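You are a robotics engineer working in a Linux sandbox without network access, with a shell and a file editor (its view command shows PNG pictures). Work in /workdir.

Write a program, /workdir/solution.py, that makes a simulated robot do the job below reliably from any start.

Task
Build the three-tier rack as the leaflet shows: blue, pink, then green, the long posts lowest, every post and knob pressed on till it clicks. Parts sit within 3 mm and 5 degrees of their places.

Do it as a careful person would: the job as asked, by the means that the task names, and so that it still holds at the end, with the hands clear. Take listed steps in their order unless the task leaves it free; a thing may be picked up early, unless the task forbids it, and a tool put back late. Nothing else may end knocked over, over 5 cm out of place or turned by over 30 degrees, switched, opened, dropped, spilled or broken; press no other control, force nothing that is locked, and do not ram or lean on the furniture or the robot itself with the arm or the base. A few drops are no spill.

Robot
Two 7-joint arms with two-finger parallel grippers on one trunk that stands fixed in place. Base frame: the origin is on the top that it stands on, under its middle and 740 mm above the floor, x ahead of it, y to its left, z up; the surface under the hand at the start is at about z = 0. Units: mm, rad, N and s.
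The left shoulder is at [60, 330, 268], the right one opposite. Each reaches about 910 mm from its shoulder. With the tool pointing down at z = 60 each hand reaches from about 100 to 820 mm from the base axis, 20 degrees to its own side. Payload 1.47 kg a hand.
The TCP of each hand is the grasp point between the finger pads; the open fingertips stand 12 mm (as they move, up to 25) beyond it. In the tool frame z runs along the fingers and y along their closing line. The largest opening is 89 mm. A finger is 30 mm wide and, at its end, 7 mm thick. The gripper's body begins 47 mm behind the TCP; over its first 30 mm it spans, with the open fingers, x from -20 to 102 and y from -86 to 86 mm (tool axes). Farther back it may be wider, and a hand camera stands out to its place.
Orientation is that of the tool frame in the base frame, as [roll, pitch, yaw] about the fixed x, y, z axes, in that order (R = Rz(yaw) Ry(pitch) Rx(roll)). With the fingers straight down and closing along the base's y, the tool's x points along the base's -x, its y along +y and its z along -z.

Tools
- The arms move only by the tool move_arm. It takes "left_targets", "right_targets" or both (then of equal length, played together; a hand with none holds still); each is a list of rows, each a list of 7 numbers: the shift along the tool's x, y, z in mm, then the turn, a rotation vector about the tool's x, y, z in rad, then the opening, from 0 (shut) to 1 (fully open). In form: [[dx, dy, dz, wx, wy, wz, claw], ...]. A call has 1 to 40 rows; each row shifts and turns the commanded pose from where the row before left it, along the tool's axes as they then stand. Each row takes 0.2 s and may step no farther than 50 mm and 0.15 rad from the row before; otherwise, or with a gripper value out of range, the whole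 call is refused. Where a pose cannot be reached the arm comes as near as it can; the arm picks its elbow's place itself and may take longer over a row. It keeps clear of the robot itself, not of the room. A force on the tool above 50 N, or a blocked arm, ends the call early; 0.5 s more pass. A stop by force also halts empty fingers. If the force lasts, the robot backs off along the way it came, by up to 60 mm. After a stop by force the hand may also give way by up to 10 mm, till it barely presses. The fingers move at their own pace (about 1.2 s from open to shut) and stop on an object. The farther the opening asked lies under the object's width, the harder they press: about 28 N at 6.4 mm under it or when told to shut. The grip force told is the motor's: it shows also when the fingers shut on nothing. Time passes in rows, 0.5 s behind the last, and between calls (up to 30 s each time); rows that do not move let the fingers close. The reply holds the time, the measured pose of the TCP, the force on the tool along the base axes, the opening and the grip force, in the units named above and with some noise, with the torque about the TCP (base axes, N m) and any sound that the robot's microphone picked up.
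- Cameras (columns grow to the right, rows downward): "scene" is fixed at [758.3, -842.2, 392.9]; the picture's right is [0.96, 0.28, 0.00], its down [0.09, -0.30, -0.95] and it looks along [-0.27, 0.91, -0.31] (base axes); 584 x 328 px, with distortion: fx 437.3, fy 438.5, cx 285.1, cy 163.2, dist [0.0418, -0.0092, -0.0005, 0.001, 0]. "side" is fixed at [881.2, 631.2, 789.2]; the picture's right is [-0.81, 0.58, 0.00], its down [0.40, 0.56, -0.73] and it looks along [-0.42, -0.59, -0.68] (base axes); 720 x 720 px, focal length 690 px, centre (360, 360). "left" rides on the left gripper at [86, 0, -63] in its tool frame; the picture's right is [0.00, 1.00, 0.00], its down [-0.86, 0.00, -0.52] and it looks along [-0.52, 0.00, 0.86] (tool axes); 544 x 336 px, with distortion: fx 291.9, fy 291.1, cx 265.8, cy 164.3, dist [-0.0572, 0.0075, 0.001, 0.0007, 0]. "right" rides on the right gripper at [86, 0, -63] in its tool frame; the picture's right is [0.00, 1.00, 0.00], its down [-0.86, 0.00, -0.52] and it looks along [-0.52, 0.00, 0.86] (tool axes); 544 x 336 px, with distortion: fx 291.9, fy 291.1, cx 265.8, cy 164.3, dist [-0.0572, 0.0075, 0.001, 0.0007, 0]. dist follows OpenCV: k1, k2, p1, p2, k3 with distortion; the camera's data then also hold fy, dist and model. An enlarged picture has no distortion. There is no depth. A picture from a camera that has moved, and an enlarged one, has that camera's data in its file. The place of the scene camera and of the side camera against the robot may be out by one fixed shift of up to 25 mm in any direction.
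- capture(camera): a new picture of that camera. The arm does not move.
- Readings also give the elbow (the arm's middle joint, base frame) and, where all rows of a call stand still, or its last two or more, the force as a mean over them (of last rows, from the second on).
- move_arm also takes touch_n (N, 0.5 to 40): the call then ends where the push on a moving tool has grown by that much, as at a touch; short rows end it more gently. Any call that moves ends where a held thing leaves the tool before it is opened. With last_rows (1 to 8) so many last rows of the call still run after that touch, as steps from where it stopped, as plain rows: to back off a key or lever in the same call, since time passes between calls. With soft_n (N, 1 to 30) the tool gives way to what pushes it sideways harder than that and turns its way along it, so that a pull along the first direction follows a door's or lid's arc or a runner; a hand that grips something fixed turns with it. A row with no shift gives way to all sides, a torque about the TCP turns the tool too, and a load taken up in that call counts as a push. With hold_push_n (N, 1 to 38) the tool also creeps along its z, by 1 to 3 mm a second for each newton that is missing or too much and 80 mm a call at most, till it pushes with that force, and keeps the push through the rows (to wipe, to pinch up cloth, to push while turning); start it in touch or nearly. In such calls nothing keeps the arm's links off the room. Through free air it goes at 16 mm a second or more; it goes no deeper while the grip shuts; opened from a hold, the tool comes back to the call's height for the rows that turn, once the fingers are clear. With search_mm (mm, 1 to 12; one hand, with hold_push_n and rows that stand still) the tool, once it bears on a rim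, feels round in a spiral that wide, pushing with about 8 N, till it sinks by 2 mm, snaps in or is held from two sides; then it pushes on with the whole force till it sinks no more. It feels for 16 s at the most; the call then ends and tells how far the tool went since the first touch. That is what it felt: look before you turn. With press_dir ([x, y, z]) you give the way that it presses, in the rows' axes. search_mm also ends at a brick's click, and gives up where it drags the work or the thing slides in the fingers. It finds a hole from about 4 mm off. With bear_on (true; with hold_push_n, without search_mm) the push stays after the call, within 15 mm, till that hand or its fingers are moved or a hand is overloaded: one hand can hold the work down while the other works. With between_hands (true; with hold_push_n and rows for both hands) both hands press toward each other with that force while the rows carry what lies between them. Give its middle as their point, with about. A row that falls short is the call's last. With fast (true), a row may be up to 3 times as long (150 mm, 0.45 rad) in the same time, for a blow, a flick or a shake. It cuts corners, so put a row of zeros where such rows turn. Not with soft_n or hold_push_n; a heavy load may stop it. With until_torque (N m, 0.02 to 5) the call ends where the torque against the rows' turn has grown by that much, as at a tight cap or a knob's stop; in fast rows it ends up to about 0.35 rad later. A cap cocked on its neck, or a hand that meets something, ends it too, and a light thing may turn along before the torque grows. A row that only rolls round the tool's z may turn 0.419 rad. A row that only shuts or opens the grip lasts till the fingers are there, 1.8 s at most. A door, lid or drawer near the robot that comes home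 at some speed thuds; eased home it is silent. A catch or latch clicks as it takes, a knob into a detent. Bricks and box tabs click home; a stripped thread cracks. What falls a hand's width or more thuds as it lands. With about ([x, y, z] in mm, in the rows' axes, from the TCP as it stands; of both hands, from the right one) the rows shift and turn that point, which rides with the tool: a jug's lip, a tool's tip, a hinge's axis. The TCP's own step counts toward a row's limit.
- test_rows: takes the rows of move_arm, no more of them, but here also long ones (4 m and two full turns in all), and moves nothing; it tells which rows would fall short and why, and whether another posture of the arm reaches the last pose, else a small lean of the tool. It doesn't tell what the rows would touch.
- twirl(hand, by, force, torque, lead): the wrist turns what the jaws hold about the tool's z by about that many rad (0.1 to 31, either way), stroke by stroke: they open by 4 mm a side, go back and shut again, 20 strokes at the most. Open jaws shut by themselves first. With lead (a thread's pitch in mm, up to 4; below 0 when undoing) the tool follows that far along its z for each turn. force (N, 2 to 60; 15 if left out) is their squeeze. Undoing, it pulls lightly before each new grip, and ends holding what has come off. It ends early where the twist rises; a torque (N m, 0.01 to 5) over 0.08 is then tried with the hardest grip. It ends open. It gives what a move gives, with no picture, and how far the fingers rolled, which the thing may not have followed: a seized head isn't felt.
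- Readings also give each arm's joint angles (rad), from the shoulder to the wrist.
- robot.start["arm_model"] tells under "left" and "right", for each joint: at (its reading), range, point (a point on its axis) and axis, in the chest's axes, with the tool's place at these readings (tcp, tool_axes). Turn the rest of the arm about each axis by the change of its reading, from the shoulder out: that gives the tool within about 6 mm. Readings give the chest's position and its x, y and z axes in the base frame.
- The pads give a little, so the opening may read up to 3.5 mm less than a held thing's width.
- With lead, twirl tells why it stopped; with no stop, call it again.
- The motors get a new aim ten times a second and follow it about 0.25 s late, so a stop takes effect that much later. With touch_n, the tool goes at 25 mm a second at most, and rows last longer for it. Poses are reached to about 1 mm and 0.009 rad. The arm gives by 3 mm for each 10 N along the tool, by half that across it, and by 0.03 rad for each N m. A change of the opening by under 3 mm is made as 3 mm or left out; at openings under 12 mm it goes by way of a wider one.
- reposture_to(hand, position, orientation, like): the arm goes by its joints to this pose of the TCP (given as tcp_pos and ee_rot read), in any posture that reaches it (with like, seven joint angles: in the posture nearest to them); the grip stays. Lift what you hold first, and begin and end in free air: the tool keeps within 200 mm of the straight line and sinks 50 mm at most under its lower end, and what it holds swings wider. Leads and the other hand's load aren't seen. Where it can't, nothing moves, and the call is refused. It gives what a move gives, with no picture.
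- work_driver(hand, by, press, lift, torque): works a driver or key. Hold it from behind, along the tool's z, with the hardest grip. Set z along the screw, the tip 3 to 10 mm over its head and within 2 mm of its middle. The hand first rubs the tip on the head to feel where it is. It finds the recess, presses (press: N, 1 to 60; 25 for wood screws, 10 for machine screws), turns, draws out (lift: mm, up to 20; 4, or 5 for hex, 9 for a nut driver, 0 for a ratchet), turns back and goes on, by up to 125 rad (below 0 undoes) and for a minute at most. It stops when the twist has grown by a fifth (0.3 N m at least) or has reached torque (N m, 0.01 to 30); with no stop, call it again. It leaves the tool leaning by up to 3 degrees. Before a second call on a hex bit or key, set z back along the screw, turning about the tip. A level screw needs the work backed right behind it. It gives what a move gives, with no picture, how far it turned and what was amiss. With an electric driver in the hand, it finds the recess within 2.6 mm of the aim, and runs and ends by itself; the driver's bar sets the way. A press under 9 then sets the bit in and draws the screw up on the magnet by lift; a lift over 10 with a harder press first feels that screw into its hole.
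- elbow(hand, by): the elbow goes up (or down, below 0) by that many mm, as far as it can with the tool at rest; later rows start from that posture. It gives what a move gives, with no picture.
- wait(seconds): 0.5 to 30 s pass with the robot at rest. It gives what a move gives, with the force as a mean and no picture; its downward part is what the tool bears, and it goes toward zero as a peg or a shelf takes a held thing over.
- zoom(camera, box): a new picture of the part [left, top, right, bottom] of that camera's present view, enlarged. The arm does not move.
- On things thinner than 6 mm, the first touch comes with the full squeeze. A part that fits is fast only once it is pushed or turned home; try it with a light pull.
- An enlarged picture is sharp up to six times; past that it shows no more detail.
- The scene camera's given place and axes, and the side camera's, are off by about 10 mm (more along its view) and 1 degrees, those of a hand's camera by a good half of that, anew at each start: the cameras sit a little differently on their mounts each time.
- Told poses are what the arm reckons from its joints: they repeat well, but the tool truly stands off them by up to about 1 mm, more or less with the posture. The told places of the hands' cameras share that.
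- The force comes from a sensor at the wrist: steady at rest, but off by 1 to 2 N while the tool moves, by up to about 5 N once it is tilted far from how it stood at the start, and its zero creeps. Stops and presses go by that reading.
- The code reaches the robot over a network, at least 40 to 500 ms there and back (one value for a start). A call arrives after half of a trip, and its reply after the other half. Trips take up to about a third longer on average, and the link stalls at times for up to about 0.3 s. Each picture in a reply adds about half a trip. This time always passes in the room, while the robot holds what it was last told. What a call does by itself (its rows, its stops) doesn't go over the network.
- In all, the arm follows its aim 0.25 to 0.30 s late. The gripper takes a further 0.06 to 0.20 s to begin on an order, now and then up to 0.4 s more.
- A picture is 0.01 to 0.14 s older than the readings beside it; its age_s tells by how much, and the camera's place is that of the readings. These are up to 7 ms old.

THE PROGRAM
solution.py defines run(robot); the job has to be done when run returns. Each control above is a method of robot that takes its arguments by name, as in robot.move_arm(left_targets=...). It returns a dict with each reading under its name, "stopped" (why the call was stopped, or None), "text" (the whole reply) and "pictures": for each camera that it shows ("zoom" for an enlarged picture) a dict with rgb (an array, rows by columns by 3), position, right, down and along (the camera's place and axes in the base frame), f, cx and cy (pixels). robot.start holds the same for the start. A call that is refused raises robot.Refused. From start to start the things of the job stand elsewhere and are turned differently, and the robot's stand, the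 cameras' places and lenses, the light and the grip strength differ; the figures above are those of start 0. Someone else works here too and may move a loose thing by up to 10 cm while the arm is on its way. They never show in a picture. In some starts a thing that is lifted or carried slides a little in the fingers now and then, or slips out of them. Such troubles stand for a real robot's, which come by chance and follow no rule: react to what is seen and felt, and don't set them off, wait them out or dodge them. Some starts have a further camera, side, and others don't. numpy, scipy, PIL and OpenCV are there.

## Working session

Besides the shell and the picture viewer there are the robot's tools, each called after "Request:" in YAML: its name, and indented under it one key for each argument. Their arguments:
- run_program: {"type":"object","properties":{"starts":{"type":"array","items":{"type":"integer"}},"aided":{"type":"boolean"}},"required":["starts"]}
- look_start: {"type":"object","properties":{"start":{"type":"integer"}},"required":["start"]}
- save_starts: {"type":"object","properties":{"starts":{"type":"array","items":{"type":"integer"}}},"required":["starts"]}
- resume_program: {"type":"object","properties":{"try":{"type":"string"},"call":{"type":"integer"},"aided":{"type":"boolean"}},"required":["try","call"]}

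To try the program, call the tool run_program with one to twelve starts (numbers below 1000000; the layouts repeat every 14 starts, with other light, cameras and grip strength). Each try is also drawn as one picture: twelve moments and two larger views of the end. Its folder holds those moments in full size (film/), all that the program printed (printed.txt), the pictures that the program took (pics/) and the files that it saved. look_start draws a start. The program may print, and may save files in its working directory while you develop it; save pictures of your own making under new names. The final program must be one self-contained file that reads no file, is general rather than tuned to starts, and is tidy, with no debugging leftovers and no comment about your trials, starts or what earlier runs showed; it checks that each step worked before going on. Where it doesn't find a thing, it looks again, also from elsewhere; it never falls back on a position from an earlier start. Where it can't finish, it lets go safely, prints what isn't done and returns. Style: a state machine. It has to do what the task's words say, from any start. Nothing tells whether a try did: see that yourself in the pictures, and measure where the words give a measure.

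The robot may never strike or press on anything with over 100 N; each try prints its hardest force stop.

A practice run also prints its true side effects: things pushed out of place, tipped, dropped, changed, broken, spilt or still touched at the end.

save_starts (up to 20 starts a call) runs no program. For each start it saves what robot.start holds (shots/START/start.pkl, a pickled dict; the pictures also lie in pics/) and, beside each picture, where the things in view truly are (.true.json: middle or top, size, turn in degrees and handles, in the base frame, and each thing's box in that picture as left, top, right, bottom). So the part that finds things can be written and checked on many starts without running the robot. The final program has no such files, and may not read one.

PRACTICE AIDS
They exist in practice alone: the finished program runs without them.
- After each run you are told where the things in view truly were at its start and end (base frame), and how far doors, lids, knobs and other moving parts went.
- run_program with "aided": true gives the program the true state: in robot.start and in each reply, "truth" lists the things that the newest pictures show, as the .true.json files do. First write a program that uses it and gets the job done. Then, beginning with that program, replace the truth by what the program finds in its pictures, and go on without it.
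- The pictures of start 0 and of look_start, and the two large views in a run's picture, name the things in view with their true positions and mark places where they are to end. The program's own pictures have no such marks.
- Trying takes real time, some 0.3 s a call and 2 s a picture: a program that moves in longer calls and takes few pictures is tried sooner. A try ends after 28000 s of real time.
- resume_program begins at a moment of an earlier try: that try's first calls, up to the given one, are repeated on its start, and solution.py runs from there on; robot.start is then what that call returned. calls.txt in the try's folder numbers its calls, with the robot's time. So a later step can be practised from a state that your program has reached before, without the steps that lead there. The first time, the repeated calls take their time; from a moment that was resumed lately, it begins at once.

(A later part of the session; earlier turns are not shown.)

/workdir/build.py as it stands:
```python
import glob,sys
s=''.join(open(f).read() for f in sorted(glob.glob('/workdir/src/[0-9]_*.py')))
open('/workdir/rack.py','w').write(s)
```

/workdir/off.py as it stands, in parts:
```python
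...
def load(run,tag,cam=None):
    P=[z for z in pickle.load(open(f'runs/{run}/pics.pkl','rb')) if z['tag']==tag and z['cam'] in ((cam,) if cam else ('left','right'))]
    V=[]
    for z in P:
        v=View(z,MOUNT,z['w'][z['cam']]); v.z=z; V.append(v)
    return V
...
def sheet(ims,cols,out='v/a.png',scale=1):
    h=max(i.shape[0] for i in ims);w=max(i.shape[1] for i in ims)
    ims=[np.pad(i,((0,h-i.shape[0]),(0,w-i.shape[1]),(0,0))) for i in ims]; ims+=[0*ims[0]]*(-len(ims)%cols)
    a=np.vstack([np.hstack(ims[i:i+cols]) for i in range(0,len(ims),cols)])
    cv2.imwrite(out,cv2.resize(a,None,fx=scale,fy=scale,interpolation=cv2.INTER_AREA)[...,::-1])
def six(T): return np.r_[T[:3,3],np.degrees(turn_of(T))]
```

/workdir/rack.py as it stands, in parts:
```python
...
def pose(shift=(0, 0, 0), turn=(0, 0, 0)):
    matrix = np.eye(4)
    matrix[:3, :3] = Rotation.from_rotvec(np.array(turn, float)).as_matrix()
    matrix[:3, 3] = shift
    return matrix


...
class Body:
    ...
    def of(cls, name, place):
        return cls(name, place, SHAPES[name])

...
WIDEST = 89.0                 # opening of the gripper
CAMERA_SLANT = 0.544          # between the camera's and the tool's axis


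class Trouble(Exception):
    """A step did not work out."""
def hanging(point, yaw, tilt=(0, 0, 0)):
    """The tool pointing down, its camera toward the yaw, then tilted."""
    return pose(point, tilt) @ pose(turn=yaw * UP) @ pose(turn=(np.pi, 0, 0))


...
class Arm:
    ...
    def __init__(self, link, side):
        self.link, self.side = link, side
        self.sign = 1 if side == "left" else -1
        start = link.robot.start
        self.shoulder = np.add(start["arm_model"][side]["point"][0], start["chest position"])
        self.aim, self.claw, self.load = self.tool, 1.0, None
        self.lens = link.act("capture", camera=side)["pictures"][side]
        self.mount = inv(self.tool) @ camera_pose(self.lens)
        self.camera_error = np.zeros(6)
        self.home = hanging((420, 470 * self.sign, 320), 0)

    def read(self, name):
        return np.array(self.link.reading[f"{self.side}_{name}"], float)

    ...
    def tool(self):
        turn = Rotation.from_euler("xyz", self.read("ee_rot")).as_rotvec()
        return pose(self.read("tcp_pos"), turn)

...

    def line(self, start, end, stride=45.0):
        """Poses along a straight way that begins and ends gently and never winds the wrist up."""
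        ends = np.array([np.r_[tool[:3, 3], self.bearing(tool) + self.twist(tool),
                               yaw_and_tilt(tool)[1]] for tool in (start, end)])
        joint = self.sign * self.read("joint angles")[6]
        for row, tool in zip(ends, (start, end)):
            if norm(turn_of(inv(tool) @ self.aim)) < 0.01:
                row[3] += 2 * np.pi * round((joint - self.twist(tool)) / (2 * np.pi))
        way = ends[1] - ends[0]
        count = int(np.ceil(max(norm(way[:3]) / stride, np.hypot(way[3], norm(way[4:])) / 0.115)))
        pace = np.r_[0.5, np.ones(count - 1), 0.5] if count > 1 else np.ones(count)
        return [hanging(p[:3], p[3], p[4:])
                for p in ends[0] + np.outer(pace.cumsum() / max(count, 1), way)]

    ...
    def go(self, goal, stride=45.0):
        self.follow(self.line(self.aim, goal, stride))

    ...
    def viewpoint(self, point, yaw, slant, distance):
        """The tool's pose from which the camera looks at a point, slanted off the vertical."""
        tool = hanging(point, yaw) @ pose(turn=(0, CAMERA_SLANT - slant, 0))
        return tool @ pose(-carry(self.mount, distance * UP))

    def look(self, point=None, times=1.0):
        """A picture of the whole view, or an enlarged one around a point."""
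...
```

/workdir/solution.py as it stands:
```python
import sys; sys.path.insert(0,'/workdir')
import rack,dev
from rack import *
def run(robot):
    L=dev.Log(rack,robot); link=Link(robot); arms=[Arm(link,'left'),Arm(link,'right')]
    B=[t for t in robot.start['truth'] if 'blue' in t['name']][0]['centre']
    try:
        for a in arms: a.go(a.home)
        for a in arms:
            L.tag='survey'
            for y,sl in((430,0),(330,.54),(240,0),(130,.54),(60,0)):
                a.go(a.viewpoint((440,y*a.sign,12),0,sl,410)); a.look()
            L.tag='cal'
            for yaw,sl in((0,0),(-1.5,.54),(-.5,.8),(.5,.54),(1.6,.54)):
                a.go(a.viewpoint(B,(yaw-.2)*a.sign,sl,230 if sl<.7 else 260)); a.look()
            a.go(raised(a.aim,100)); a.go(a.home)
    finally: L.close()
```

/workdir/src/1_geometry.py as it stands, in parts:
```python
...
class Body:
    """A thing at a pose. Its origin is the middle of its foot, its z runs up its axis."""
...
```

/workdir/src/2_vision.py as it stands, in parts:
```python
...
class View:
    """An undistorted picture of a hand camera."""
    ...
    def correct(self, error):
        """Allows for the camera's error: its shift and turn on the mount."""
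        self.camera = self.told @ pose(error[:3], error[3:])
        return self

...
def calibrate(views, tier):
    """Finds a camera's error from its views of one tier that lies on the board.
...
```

View /workdir/v/a.png

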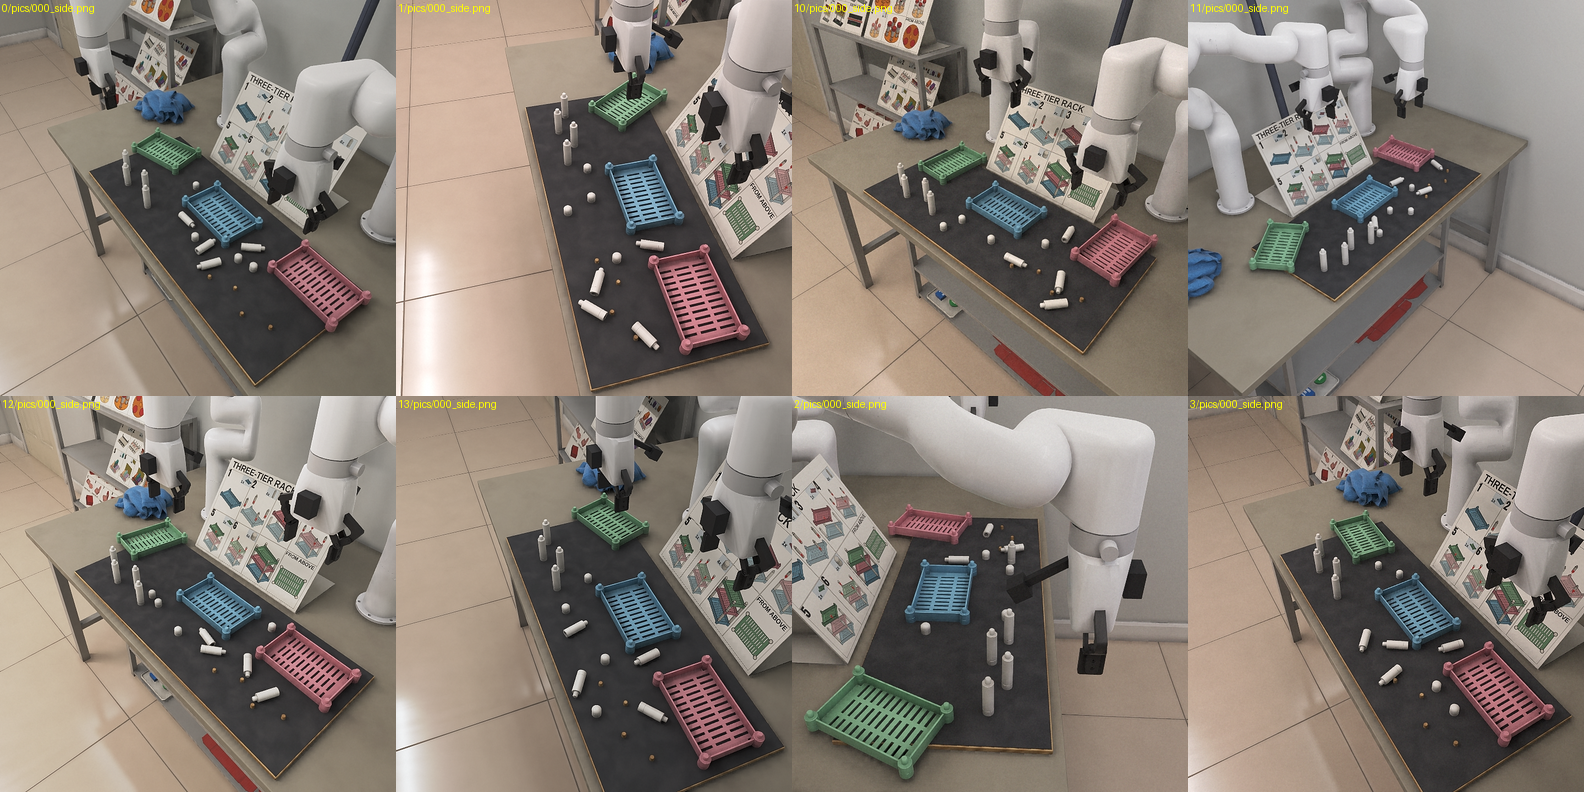

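```bash
cd /workdir && python3 - <<'E'
s=open('src/4_arms.py').read()
s=s.replace('''CAMERA_SLANT = 0.544          # between the camera's and the tool's axis
''','''CAMERA_SLANT = 0.544          # between the camera's and the tool's axis
UPPER_ARM, FOREARM, WRIST_OFFSET, HAND = 298.0, 351.0, 76.0, 247.0
ELBOW_ROOM = 105.0            # how far an elbow may swing behind its shoulder
''')
s=s.replace('hanging((420, 470 * self.sign, 320), 0)','hanging((470, 470 * self.sign, 320), 0)')
s=s.replace('''    def line(self, start''','''    def has_room(self, tool):
        """Whether the arm is neither stretched out nor folded far back at this pose."""
        axis = tool[:3, 2]
        wrist = tool[:3, 3] - HAND * axis - self.shoulder
        outward = wrist - axis * (wrist @ axis)
        wrist -= WRIST_OFFSET * outward / norm(outward)
        span = norm(wrist)
        bend = (UPPER_ARM ** 2 + span ** 2 - FOREARM ** 2) / (2 * UPPER_ARM * span)
        rise = np.arcsin(wrist[2] / span) + np.arccos(np.clip(bend, -1, 1))
        return 140 < span < 0.97 * (UPPER_ARM + FOREARM) and UPPER_ARM * np.cos(rise) > -ELBOW_ROOM

    def line(self, start''')
open('src/4_arms.py','w').write(s)
s=open('solution.py').read()
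s=s.replace('((430,0),(330,.54),(240,0),(130,.54),(60,0))','((450,.2),(340,.54),(250,.2),(140,.54),(50,0))').replace('a.go(a.viewpoint((440,y*a.sign,12),0,sl,410)); a.look()','T=a.viewpoint((445,y*a.sign,12),0,sl,410); assert a.has_room(T),(y,sl); a.go(T); a.look()')
s=s.replace('a.go(a.viewpoint(B,(yaw-.2)*a.sign,sl,230 if sl<.7 else 260)); a.look()','T=a.viewpoint(B,(yaw-.2)*a.sign,sl,230 if sl<.7 else 260); assert a.has_room(T),(yaw,sl); a.go(T); a.look()').replace('((0,0),(-1.5','((0,0.05),(-1.5')
open('solution.py','w').write(s)
E
python3 build.py
```

```text
(no output)
```

Request:
run_program:
  starts: [40,41]
  aided: true

```text
start 40: the program ran to its end; ended at 78 s after 48 calls; force stops 0; side effects: none; picture: runs/007_start40/film.png
truly, at the start (base frame, mm): pink rack tier middle [390.0, 325.0, 30.0], turned 90.0 degrees; green rack tier middle [361.0, -329.0, 30.0], turned -8.0 degrees; long post middle [560.0, -105.0, 52.0], turned -90.0 degrees; long post middle [530.0, -165.0, 52.0], turned -90.0 degrees; long post middle [560.0, -225.0, 52.0], turned -90.0 degrees; long post middle [530.0, -285.0, 52.0], turned -90.0 degrees; short post middle [525.0, 153.0, 22.0], turned 129.0 degrees; short post middle [495.0, 238.0, 22.0], turned 43.0 degrees; short post middle [523.0, 317.0, 22.0], turned -21.0 degrees; short post middle [509.0, 109.0, 22.0], turned -102.0 degrees; rack knob middle [551.0, 49.0, 23.0], turned -93.0 degrees; rack knob middle [520.0, -107.0, 23.0], turned 74.0 degrees; rack knob middle [528.0, -67.0, 23.0], turned -72.0 degrees; rack knob middle [359.0, 194.0, 23.0], turned -151.0 degrees; blue rack tier middle [410.0, 45.0, 30.0], turned 90.0 degrees; black kit board middle [460.0, 45.0,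 11.0], turned 90.0 degrees
truly, at the end (base frame, mm): pink rack tier middle [390.0, 325.0, 30.0], turned 90.0 degrees; green rack tier middle [361.0, -329.0, 30.0], turned -8.0 degrees; long post middle [560.0, -105.0, 52.0], turned -90.0 degrees; long post middle [530.0, -165.0, 52.0], turned -90.0 degrees; long post middle [560.0, -225.0, 52.0], turned -90.0 degrees; long post middle [530.0, -285.0, 52.0], turned -90.0 degrees; short post middle [525.0, 153.0, 22.0], turned 129.0 degrees; short post middle [495.0, 238.0, 22.0], turned 43.0 degrees; short post middle [523.0, 317.0, 22.0], turned -21.0 degrees; short post middle [509.0, 109.0, 22.0], turned -102.0 degrees; rack knob middle [551.0, 49.0, 23.0], turned -93.0 degrees; rack knob middle [520.0, -107.0, 23.0], turned 74.0 degrees; rack knob middle [528.0, -67.0, 23.0], turned -72.0 degrees; rack knob middle [359.0, 194.0, 23.0], turned -151.0 degrees; blue t-shirt middle [235.0, -549.0, 28.0], its own corners (two of the hem, then the upper outer ends) [[298.0, -567.0, 2.0], [269.0, -480.0, 2.0], [239.0, -453.0, 1.0], [279.0, -631.0, 1.0]], the middle of its top edge [135.0, -528.0, 2.0], 20% lying open
real 66 s, 20 views

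start 41: the program ran to its end; ended at 73 s after 48 calls; force stops 0; side effects: none; picture: runs/007_start41/film.png
truly, at the start (base frame, mm): pink rack tier middle [390.0, 225.0, 30.0], turned 90.0 degrees; green rack tier middle [336.0, -401.0, 30.0], turned -72.0 degrees; long post middle [560.0, -205.0, 52.0], turned -90.0 degrees; long post middle [530.0, -265.0, 52.0], turned -90.0 degrees; long post middle [560.0, -325.0, 52.0], turned -90.0 degrees; long post middle [530.0, -385.0, 52.0], turned -90.0 degrees; short post middle [445.0, 73.0, 22.0], turned -81.0 degrees; short post middle [489.0, 197.0, 21.0], turned -143.0 degrees; short post middle [559.0, -60.0, 22.0], turned -76.0 degrees; short post middle [604.0, 82.0, 22.0], turned 146.0 degrees; rack knob middle [563.0, -125.0, 23.0], turned -62.0 degrees; rack knob middle [530.0, 45.0, 23.0], turned -126.0 degrees; rack knob middle [477.0, -203.0, 23.0], turned 170.0 degrees; rack knob middle [592.0, 153.0, 23.0], turned 125.0 degrees; blue rack tier middle [410.0, -55.0, 30.0], turned 90.0 degrees; black kit board middle [460.0, -55.0, 11.0], turned 90.0 degrees
truly, at the end (base frame, mm): pink rack tier middle [390.0, 225.0, 30.0], turned 90.0 degrees; green rack tier middle [336.0, -401.0, 30.0], turned -72.0 degrees; long post middle [560.0, -205.0, 52.0], turned -90.0 degrees; long post middle [530.0, -265.0, 52.0], turned -90.0 degrees; long post middle [560.0, -325.0, 52.0], turned -90.0 degrees; long post middle [530.0, -385.0, 52.0], turned -90.0 degrees; short post middle [445.0, 73.0, 22.0], turned -81.0 degrees; short post middle [489.0, 197.0, 21.0], turned -143.0 degrees; short post middle [559.0, -60.0, 22.0], turned -76.0 degrees; short post middle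 [604.0, 82.0, 22.0], turned 146.0 degrees; rack knob middle [563.0, -125.0, 23.0], turned -62.0 degrees; rack knob middle [530.0, 45.0, 23.0], turned -126.0 degrees; rack knob middle [477.0, -203.0, 23.0], turned 170.0 degrees; rack knob middle [592.0, 153.0, 23.0], turned 125.0 degrees; blue t-shirt middle [235.0, -649.0, 28.0], its own corners (two of the hem, then the upper outer ends) [[298.0, -667.0, 2.0], [269.0, -580.0, 2.0], [239.0, -553.0, 1.0], [279.0, -731.0, 1.0]], the middle of its top edge [135.0, -628.0, 2.0], 20% lying open
real 64 s, 20 views
```

```bash
cd /workdir && cut -c1-190 runs/007_start41/log.txt | head -26; cat >> off.py <<'E'
def views(run,tag=None,cam=None):
    V=[]
    for i,z in enumerate(pickle.load(open(f'runs/{run}/views.pkl','rb'))):
        if (tag is None or z['tag']==tag) and (cam is None or z['cam']==cam):
            v=View(z,z['mount'],z['width']).correct(z['error']); v.z=z; v.index=i; V.append(v)
    return V
E
cat > t3.py <<'E'
from off import *
import sys
for run,y in(('007_start40',45),('007_start41',-55)):
  for h in('left','right'):
    V=views(run,'cal',h); t=time.time()
    c,T,s=calibrate(V,Body.of('blue',pose((415,y-5,12),(0,0,np.pi/2+.02))))
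    print(h,c*[1,1,1,100,100,100],six(T.pose),s,time.time()-t)
sheet([v.rgb for v in views('007_start41')],4,scale=.8)
E
python3 t3.py
```

```text
 t6.8 l follow<go 30  [470.3, 470.3, 320.4] [3.14, 0.003, 0.001] F [-0.1, -0.4, 0.0] w 88.8 0.1 q [0.2, -0.2, -0.5, 1.9, -0.1, 1.4, -0.3] e 564.9 
 t13.4 r follow<go 30  [470.7, -470.0, 320.3] [-3.14, -0.001, -0.003] F [-0.3, -0.1, -0.1] w 88.8 0.0 q [0.4, -0.2, -0.6, 1.9, -0.1, 1.4, -0.2] e 563.9 
 t15.0 l follow<go 5  [466.8, 451.1, 326.1] [3.14, -0.345, 0.0] F [0.5, 1.0, 0.7] w 88.8 0.0 q [0.2, -0.5, -0.4, 2.3, -0.2, 1.0, -0.2] e 548.1 
 view 0 survey tool-read [-0.03  0.39  0.12]
 t17.1 l follow<go 6  [570.1, 340.5, 300.8] [3.142, -0.007, 0.0] F [-0.1, 0.1, 0.2] w 88.8 0.0 q [0.3, 0.1, -0.4, 1.7, 0.0, 1.3, -0.0] e 554.2 
 view 1 survey tool-read [ 0.09  0.6  -0.07]
 t19.0 l follow<go 6  [466.5, 251.3, 325.9] [3.14, -0.342, 0.003] F [0.8, 0.4, 0.6] w 88.8 0.1 q [0.4, -0.5, -0.1, 2.3, -0.2, 1.0, 0.3] e 550.8 
 view 2 survey tool-read [0.03 0.22 0.02]
 t21.1 l follow<go 6  [569.8, 140.8, 300.5] [-3.141, -0.004, 0.002] F [0.1, 0.0, 0.1] w 88.8 0.0 q [0.4, 0.2, -0.1, 1.6, 0.0, 1.4, 0.3] e 541.8 
 view 3 survey tool-read [ 0.11  0.55 -0.28]
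 t23.2 l follow<go 7  [404.3, 51.4, 323.3] [-3.138, -0.546, 0.003] F [0.8, 0.9, 0.7] w 88.8 0.0 q [0.6, -0.4, 0.2, 2.3, -0.4, 0.9, 1.0] e 556.9 
 view 4 survey tool-read [-0.03  0.41  0.33]
 t25.3 l follow<go 7  [376.5, -47.0, 163.7] [3.141, -0.492, -0.199] F [0.9, 1.4, 0.9] w 88.8 0.2 q [0.6, -0.0, 0.3, 2.4, -0.7, 0.5, 1.3] e 562.1 
 view 5 cal tool-read [ 0.07  0.18 -0.07]
 t29.2 l follow<go 16  [407.5, -86.7, 165.0] [-3.142, -0.005, -1.7] F [-0.1, -0.3, 0.2] w 88.8 0.2 q [0.5, 0.3, 0.5, 1.8, -0.2, 1.0, -0.7] e 530.1 
 view 6 cal tool-read [ 0.3  -0.13 -0.32]
 t32.1 l follow<go 11  [477.7, -109.9, 173.0] [3.141, 0.255, -0.696] F [-0.4, -0.6, -0.3] w 88.8 0.0 q [0.7, 0.8, 0.2, 1.0, -0.1, 1.6, 0.2] e 437.1 
 view 7 cal tool-read [ 0.12  0.28 -0.18]
 t35.0 l follow<go 11  [440.9, -44.4, 164.7] [3.141, -0.004, 0.3] F [0.2, -0.3, 0.1] w 88.8 0.1 q [0.7, 0.3, 0.1, 1.9, -0.0, 1.0, 1.1] e 536.1 
 view 8 cal tool-read [-0.17  0.36 -0.16]
 t38.2 l follow<go 12  [414.6, -23.3, 163.9] [-3.142, -0.005, 1.401] F [0.1, 0.1, 0.0] w 88.8 0.1 q [0.8, 0.2, 0.0, 2.0, -0.0, 1.0, 2.2] e 548.0 
 view 9 cal tool-read [-0.43  0.25  0.32]
 t39.9 l follow<go 5  [415.0, -23.1, 264.8] [-3.142, -0.004, 1.399] F [-0.2, -0.3, 0.0] w 88.8 0.0 q [0.8, 0.1, 0.0, 1.8, -0.0, 1.2, 2.2] e 555.9 
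 t43.5 l follow<go 15  [470.0, 470.9, 320.9] [-3.142, 0.002, 0.002] F [0.1, -0.3, 0.4] w 88.8 0.0 q [0.5, -0.2, -0.8, 1.9, -0.2, 1.4, -0.2] e 561.9 
 t45.1 r follow<go 5  [466.7, -448.6, 326.8] [-3.14, -0.344, 0.0] F [-0.2, -0.2, -0.5] w 88.8 0.1 q [0.3, -0.5, -0.6, 2.3, -0.2, 1.0, -0.1] e 543.0 
 view 10 survey tool-read [ 0.19  0.03 -0.2 ]
left [-1.22  4.91  7.86  0.68  0.59  0.3 ] [409.55  44.65  12.01   0.09  -0.02  89.8 ] 0.8820545339251744 1.3338897228240967
right [ 2.57  1.32 -5.28  0.89  0.08 -0.13] [410.01  45.11  12.19   0.13  -0.06  90.06] 0.9095238095238095 1.1965601444244385
left [-4.81 -1.52  4.14  0.82 -0.76 -0.06] [410.03 -55.05  12.52  -0.    -0.03  89.81] 0.8975979772439949 1.188680648803711
right [-2.12  2.82 -1.6   1.24  0.94 -0.06] [410.23 -54.69  12.24   0.1   -0.06  90.48] 0.8865435356200527 1.1639854907989502
```

View /workdir/v/a.png

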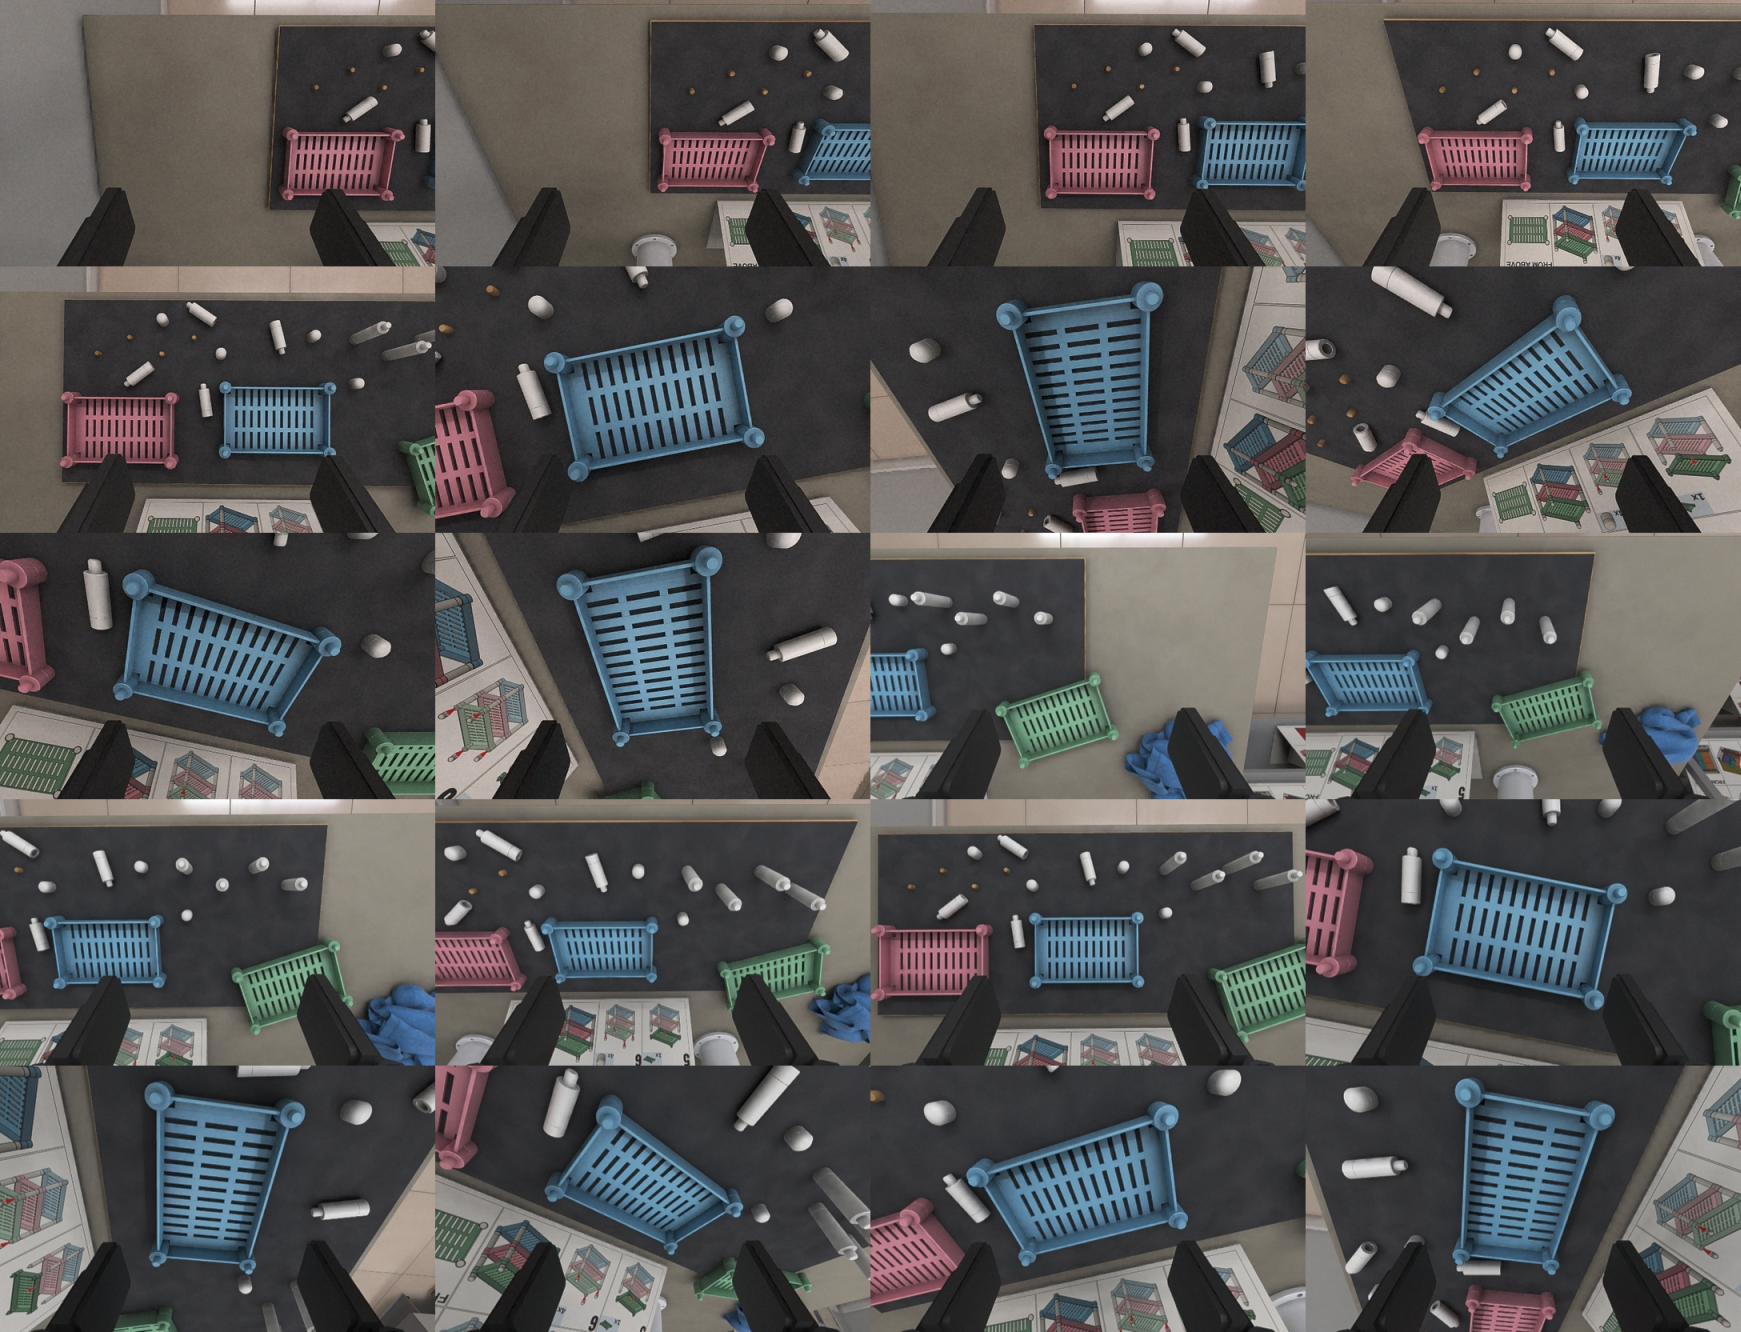

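Request:
run_program:
  starts: [42,44,48,51,52,53]
  aided: true

```text
start 42: the program ran to its end; ended at 81 s after 50 calls; force stops 0; side effects: none; picture: runs/008_start42/film.png
truly, at the start (base frame, mm): pink rack tier middle [366.0, 356.0, 30.0], turned -90.0 degrees; green rack tier middle [382.0, -291.0, 30.0], turned 105.0 degrees; long post middle [560.0, -105.0, 52.0], turned -90.0 degrees; long post middle [530.0, -165.0, 52.0], turned -90.0 degrees; long post middle [560.0, -225.0, 52.0], turned -90.0 degrees; long post middle [530.0, -285.0, 52.0], turned -90.0 degrees; short post middle [542.0, 166.0, 22.0], turned -17.0 degrees; short post middle [502.0, 13.0, 22.0], turned 93.0 degrees; short post middle [418.0, 189.0, 22.0], turned 139.0 degrees; short post middle [513.0, 116.0, 22.0], turned -175.0 degrees; rack knob middle [519.0, 75.0, 23.0], turned -141.0 degrees; rack knob middle [400.0, -91.0, 23.0], turned 73.0 degrees; rack knob middle [471.0, 194.0, 23.0], turned 82.0 degrees; rack knob middle [458.0, 236.0, 23.0], turned 70.0 degrees; blue rack tier middle [410.0, 45.0, 30.0], turned 90.0 degrees; black kit board middle [460.0, 45.0, 11.0], turned 90.0 degrees
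truly, at the end (base frame, mm): pink rack tier middle [366.0, 356.0, 30.0], turned -90.0 degrees; green rack tier middle [382.0, -291.0, 30.0], turned 105.0 degrees; long post middle [560.0, -105.0, 52.0], turned -90.0 degrees; long post middle [530.0, -165.0, 52.0], turned -90.0 degrees; long post middle [560.0, -225.0, 52.0], turned -90.0 degrees; long post middle [530.0, -285.0, 52.0], turned -90.0 degrees; short post middle [542.0, 166.0, 22.0], turned -17.0 degrees; short post middle [502.0, 13.0, 22.0], turned 93.0 degrees; short post middle [418.0, 189.0, 22.0], turned 139.0 degrees; short post middle [513.0, 116.0, 22.0], turned -175.0 degrees; rack knob middle [519.0, 75.0, 23.0], turned -141.0 degrees; rack knob middle [400.0, -91.0, 23.0], turned 73.0 degrees; rack knob middle [471.0, 194.0, 23.0], turned 82.0 degrees; rack knob middle [458.0, 236.0, 23.0], turned 70.0 degrees; blue t-shirt middle [235.0, -549.0, 28.0], its own corners (two of the hem, then the upper outer ends) [[298.0, -567.0, 2.0], [269.0, -480.0, 2.0], [239.0, -453.0, 1.0], [279.0, -631.0, 1.0]], the middle of its top edge [135.0, -528.0, 2.0], 20% lying open
real 65 s, 20 views

start 44: the program ran to its end; ended at 91 s after 48 calls; force stops 0; side effects: none; picture: runs/008_start44/film.png
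truly, at the start (base frame, mm): pink rack tier middle [330.0, 367.0, 30.0], turned -14.0 degrees; green rack tier middle [356.0, -316.0, 30.0], turned -25.0 degrees; long post middle [560.0, -105.0, 52.0], turned -90.0 degrees; long post middle [530.0, -165.0, 52.0], turned -90.0 degrees; long post middle [560.0, -225.0, 52.0], turned -90.0 degrees; long post middle [530.0, -285.0, 52.0], turned -90.0 degrees; short post middle [560.0, 195.0, 42.0], turned -90.0 degrees; short post middle [494.0, 350.0, 22.0], turned 81.0 degrees; short post middle [424.0, 186.0, 22.0], turned -179.0 degrees; short post middle [560.0, 247.0, 22.0], turned -163.0 degrees; rack knob middle [495.0, 213.0, 23.0], turned 176.0 degrees; rack knob middle [391.0, -84.0, 23.0], turned 12.0 degrees; rack knob middle [553.0, -33.0, 23.0], turned 166.0 degrees; rack knob middle [557.0, 145.0, 23.0], turned 158.0 degrees; blue rack tier middle [410.0, 45.0, 30.0], turned 90.0 degrees; black kit board middle [460.0, 45.0, 11.0], turned 90.0 degrees
truly, at the end (base frame, mm): pink rack tier middle [330.0, 367.0, 30.0], turned -14.0 degrees; green rack tier middle [356.0, -316.0, 30.0], turned -25.0 degrees; long post middle [560.0, -105.0, 52.0], turned -90.0 degrees; long post middle [530.0, -165.0, 52.0], turned -90.0 degrees; long post middle [560.0, -225.0, 52.0], turned -90.0 degrees; long post middle [530.0, -285.0, 52.0], turned -90.0 degrees; short post middle [560.0, 195.0, 42.0], turned -90.0 degrees; short post middle [494.0, 350.0, 22.0], turned 81.0 degrees; short post middle [424.0, 186.0, 22.0], turned -179.0 degrees; short post middle [560.0, 247.0, 22.0], turned -163.0 degrees; rack knob middle [495.0, 213.0, 23.0], turned 176.0 degrees; rack knob middle [391.0, -84.0, 23.0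], turned 12.0 degrees; rack knob middle [553.0, -33.0, 23.0], turned 166.0 degrees; rack knob middle [557.0, 145.0, 23.0], turned 158.0 degrees; blue t-shirt middle [235.0, -549.0, 28.0], its own corners (two of the hem, then the upper outer ends) [[298.0, -567.0, 2.0], [269.0, -480.0, 2.0], [239.0, -453.0, 1.0], [279.0, -631.0, 1.0]], the middle of its top edge [135.0, -528.0, 2.0], 20% lying open
real 72 s, 20 views

start 48: the program ran to its end; ended at 87 s after 50 calls; force stops 0; side effects: none; picture: runs/008_start48/film.png
truly, at the start (base frame, mm): pink rack tier middle [384.0, 261.0, 30.0], turned 75.0 degrees; green rack tier middle [433.0, -295.0, 30.0], turned -87.0 degrees; long post middle [560.0, -205.0, 52.0], turned -90.0 degrees; long post middle [530.0, -265.0, 52.0], turned -90.0 degrees; long post middle [560.0, -325.0, 52.0], turned -90.0 degrees; long post middle [530.0, -385.0, 52.0], turned -90.0 degrees; short post middle [525.0, 203.0, 21.0], turned -97.0 degrees; short post middle [493.0, 238.0, 21.0], turned 44.0 degrees; short post middle [592.0, 264.0, 22.0], turned -89.0 degrees; short post middle [481.0, 78.0, 22.0], turned 127.0 degrees; rack knob middle [574.0, -102.0, 23.0], turned 95.0 degrees; rack knob middle [517.0, 17.0, 23.0], turned 167.0 degrees; rack knob middle [341.0, 92.0, 23.0], turned 123.0 degrees; rack knob middle [524.0, -55.0, 23.0], turned 145.0 degrees; blue rack tier middle [410.0, -55.0, 30.0], turned 90.0 degrees; three-tier rack leaflet middle [170.0, -39.0, 133.0], turned 89.0 degrees
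truly, at the end (base frame, mm): pink rack tier middle [384.0, 261.0, 30.0], turned 75.0 degrees; green rack tier middle [433.0, -295.0, 30.0], turned -87.0 degrees; long post middle [560.0, -205.0, 52.0], turned -90.0 degrees; long post middle [530.0, -265.0, 52.0], turned -90.0 degrees; long post middle [560.0, -325.0, 52.0], turned -90.0 degrees; long post middle [530.0, -385.0, 52.0], turned -90.0 degrees; short post middle [525.0, 203.0, 21.0], turned -97.0 degrees; short post middle [493.0, 238.0, 21.0], turned 44.0 degrees; short post middle [592.0, 264.0, 22.0], turned -89.0 degrees; short post middle [481.0, 78.0, 22.0], turned 127.0 degrees; rack knob middle [574.0, -102.0, 23.0], turned 95.0 degrees; rack knob middle [517.0, 17.0, 23.0], turned 167.0 degrees; rack knob middle [341.0, 92.0, 23.0], turned 123.0 degrees; rack knob middle [524.0, -55.0, 23.0], turned 145.0 degrees; blue t-shirt middle [235.0, -649.0, 28.0], its own corners (two of the hem, then the upper outer ends) [[298.0, -667.0, 2.0], [269.0, -580.0, 2.0], [239.0, -553.0, 1.0], [279.0, -731.0, 1.0]], the middle of its top edge [135.0, -628.0, 2.0], 20% lying open
real 70 s, 20 views

start 51: the program ran to its end; ended at 77 s after 48 calls; force stops 0; side effects: none; picture: runs/008_start51/film.png
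truly, at the start (base frame, mm): pink rack tier middle [315.0, 380.0, 30.0], turned 163.0 degrees; green rack tier middle [361.0, -269.0, 30.0], turned 87.0 degrees; long post middle [560.0, -105.0, 52.0], turned -90.0 degrees; long post middle [530.0, -165.0, 52.0], turned -90.0 degrees; long post middle [560.0, -225.0, 52.0], turned -90.0 degrees; long post middle [530.0, -285.0, 52.0], turned -90.0 degrees; short post middle [470.0, 183.0, 22.0], turned 147.0 degrees; short post middle [379.0, 213.0, 22.0], turned -177.0 degrees; short post middle [535.0, 338.0, 22.0], turned -143.0 degrees; short post middle [447.0, 231.0, 22.0], turned -35.0 degrees; rack knob middle [418.0, -107.0, 23.0], turned 78.0 degrees; rack knob middle [505.0, -120.0, 23.0], turned 168.0 degrees; rack knob middle [579.0, 132.0, 23.0], turned 179.0 degrees; rack knob middle [543.0, -29.0, 23.0], turned 145.0 degrees; blue rack tier middle [410.0, 45.0, 30.0], turned 90.0 degrees; three-tier rack leaflet middle [166.0, 4.0, 133.0], turned 91.0 degrees
truly, at the end (base frame, mm): pink rack tier middle [315.0, 380.0, 30.0], turned 163.0 degrees; green rack tier middle [361.0, -269.0, 30.0], turned 87.0 degrees; long post middle [560.0, -105.0, 52.0], turned -90.0 degrees; long post middle [530.0, -165.0, 52.0], turned -90.0 degrees; long post middle [560.0, -225.0, 52.0], turned -90.0 degrees; long post middle [530.0, -285.0, 52.0], turned -90.0 degrees; short post middle [470.0, 183.0, 22.0], turned 147.0 degrees; short post middle [379.0, 213.0, 22.0], turned -177.0 degrees; short post middle [535.0, 338.0, 22.0], turned -143.0 degrees; short post middle [447.0, 231.0, 22.0], turned -35.0 degrees; rack knob middle [418.0, -107.0, 23.0], turned 78.0 degrees; rack knob middle [505.0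, -120.0, 23.0], turned 168.0 degrees; rack knob middle [579.0, 132.0, 23.0], turned 179.0 degrees; rack knob middle [543.0, -29.0, 23.0], turned 145.0 degrees; blue t-shirt middle [235.0, -549.0, 28.0], its own corners (two of the hem, then the upper outer ends) [[298.0, -567.0, 2.0], [269.0, -480.0, 2.0], [239.0, -453.0, 1.0], [279.0, -631.0, 1.0]], the middle of its top edge [135.0, -528.0, 2.0], 20% lying open
real 63 s, 20 views

start 52: the program ran to its end; ended at 94 s after 48 calls; force stops 0; side effects: none; picture: runs/008_start52/film.png
truly, at the start (base frame, mm): pink rack tier middle [341.0, 303.0, 30.0], turned -3.0 degrees; green rack tier middle [345.0, -300.0, 30.0], turned 178.0 degrees; long post middle [560.0, -155.0, 52.0], turned -90.0 degrees; long post middle [530.0, -215.0, 52.0], turned -90.0 degrees; long post middle [560.0, -275.0, 52.0], turned -90.0 degrees; long post middle [530.0, -335.0, 52.0], turned -90.0 degrees; short post middle [587.0, 287.0, 22.0], turned -130.0 degrees; short post middle [372.0, 186.0, 22.0], turned 102.0 degrees; short post middle [527.0, 263.0, 22.0], turned 117.0 degrees; short post middle [544.0, 145.0, 21.0], turned -172.0 degrees; rack knob middle [531.0, 49.0, 23.0], turned 2.0 degrees; rack knob middle [583.0, -81.0, 23.0], turned 127.0 degrees; rack knob middle [447.0, 163.0, 23.0], turned -87.0 degrees; rack knob middle [527.0, -66.0, 23.0], turned 80.0 degrees; blue rack tier middle [410.0, -5.0, 30.0], turned 90.0 degrees; three-tier rack leaflet middle [175.0, -5.0, 133.0], turned 90.0 degrees
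truly, at the end (base frame, mm): pink rack tier middle [341.0, 303.0, 30.0], turned -3.0 degrees; green rack tier middle [345.0, -300.0, 30.0], turned 178.0 degrees; long post middle [560.0, -155.0, 52.0], turned -90.0 degrees; long post middle [530.0, -215.0, 52.0], turned -90.0 degrees; long post middle [560.0, -275.0, 52.0], turned -90.0 degrees; long post middle [530.0, -335.0, 52.0], turned -90.0 degrees; short post middle [587.0, 287.0, 22.0], turned -130.0 degrees; short post middle [372.0, 186.0, 22.0], turned 102.0 degrees; short post middle [527.0, 263.0, 22.0], turned 117.0 degrees; short post middle [544.0, 145.0, 21.0], turned -172.0 degrees; rack knob middle [531.0, 49.0, 23.0], turned 2.0 degrees; rack knob middle [583.0, -81.0, 23.0], turned 127.0 degrees; rack knob middle [447.0, 163.0, 23.0], turned -87.0 degrees; rack knob middle [527.0, -66.0, 23.0], turned 80.0 degrees; blue t-shirt middle [235.0, -599.0, 28.0], its own corners (two of the hem, then the upper outer ends) [[298.0, -617.0, 2.0], [269.0, -530.0, 2.0], [239.0, -503.0, 1.0], [279.0, -681.0, 1.0]], the middle of its top edge [135.0, -578.0, 2.0], 20% lying open
real 75 s, 20 views

start 53: the program ran to its end; ended at 81 s after 48 calls; force stops 0; side effects: none; picture: runs/008_start53/film.png
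truly, at the start (base frame, mm): pink rack tier middle [338.0, 260.0, 30.0], turned -175.0 degrees; green rack tier middle [360.0, -400.0, 30.0], turned 122.0 degrees; long post middle [560.0, -205.0, 52.0], turned -90.0 degrees; long post middle [530.0, -265.0, 52.0], turned -90.0 degrees; long post middle [560.0, -325.0, 52.0], turned -90.0 degrees; long post middle [530.0, -385.0, 52.0], turned -90.0 degrees; short post middle [514.0, -131.0, 22.0], turned 134.0 degrees; short post middle [430.0, 98.0, 22.0], turned 78.0 degrees; short post middle [485.0, 274.0, 22.0], turned -21.0 degrees; short post middle [539.0, 108.0, 22.0], turned -111.0 degrees; rack knob middle [560.0, -163.0, 23.0], turned 46.0 degrees; rack knob middle [571.0, -11.0, 23.0], turned 6.0 degrees; rack knob middle [494.0, 100.0, 23.0], turned -135.0 degrees; rack knob middle [514.0, -51.0, 23.0], turned 23.0 degrees; blue rack tier middle [410.0, -55.0, 30.0], turned 90.0 degrees; black kit board middle [460.0, -55.0, 11.0], turned 90.0 degrees
truly, at the end (base frame, mm): pink rack tier middle [338.0, 260.0, 30.0], turned -175.0 degrees; green rack tier middle [360.0, -400.0, 30.0], turned 122.0 degrees; long post middle [560.0, -205.0, 52.0], turned -90.0 degrees; long post middle [530.0, -265.0, 52.0], turned -90.0 degrees; long post middle [560.0, -325.0, 52.0], turned -90.0 degrees; long post middle [530.0, -385.0, 52.0], turned -90.0 degrees; short post middle [514.0, -131.0, 22.0], turned 134.0 degrees; short post middle [430.0, 98.0, 22.0], turned 78.0 degrees; short post middle [485.0, 274.0, 22.0], turned -21.0 degrees; short post middle [539.0, 108.0, 22.0], turned -111.0 degrees; rack knob middle [560.0, -163.0, 23.0], turned 46.0 degrees; rack knob middle [571.0, -11.0,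 23.0], turned 6.0 degrees; rack knob middle [494.0, 100.0, 23.0], turned -135.0 degrees; rack knob middle [514.0, -51.0, 23.0], turned 23.0 degrees; blue t-shirt middle [235.0, -649.0, 28.0], its own corners (two of the hem, then the upper outer ends) [[298.0, -667.0, 2.0], [269.0, -580.0, 2.0], [239.0, -553.0, 1.0], [279.0, -731.0, 1.0]], the middle of its top edge [135.0, -628.0, 2.0], 20% lying open
real 66 s, 20 views
```

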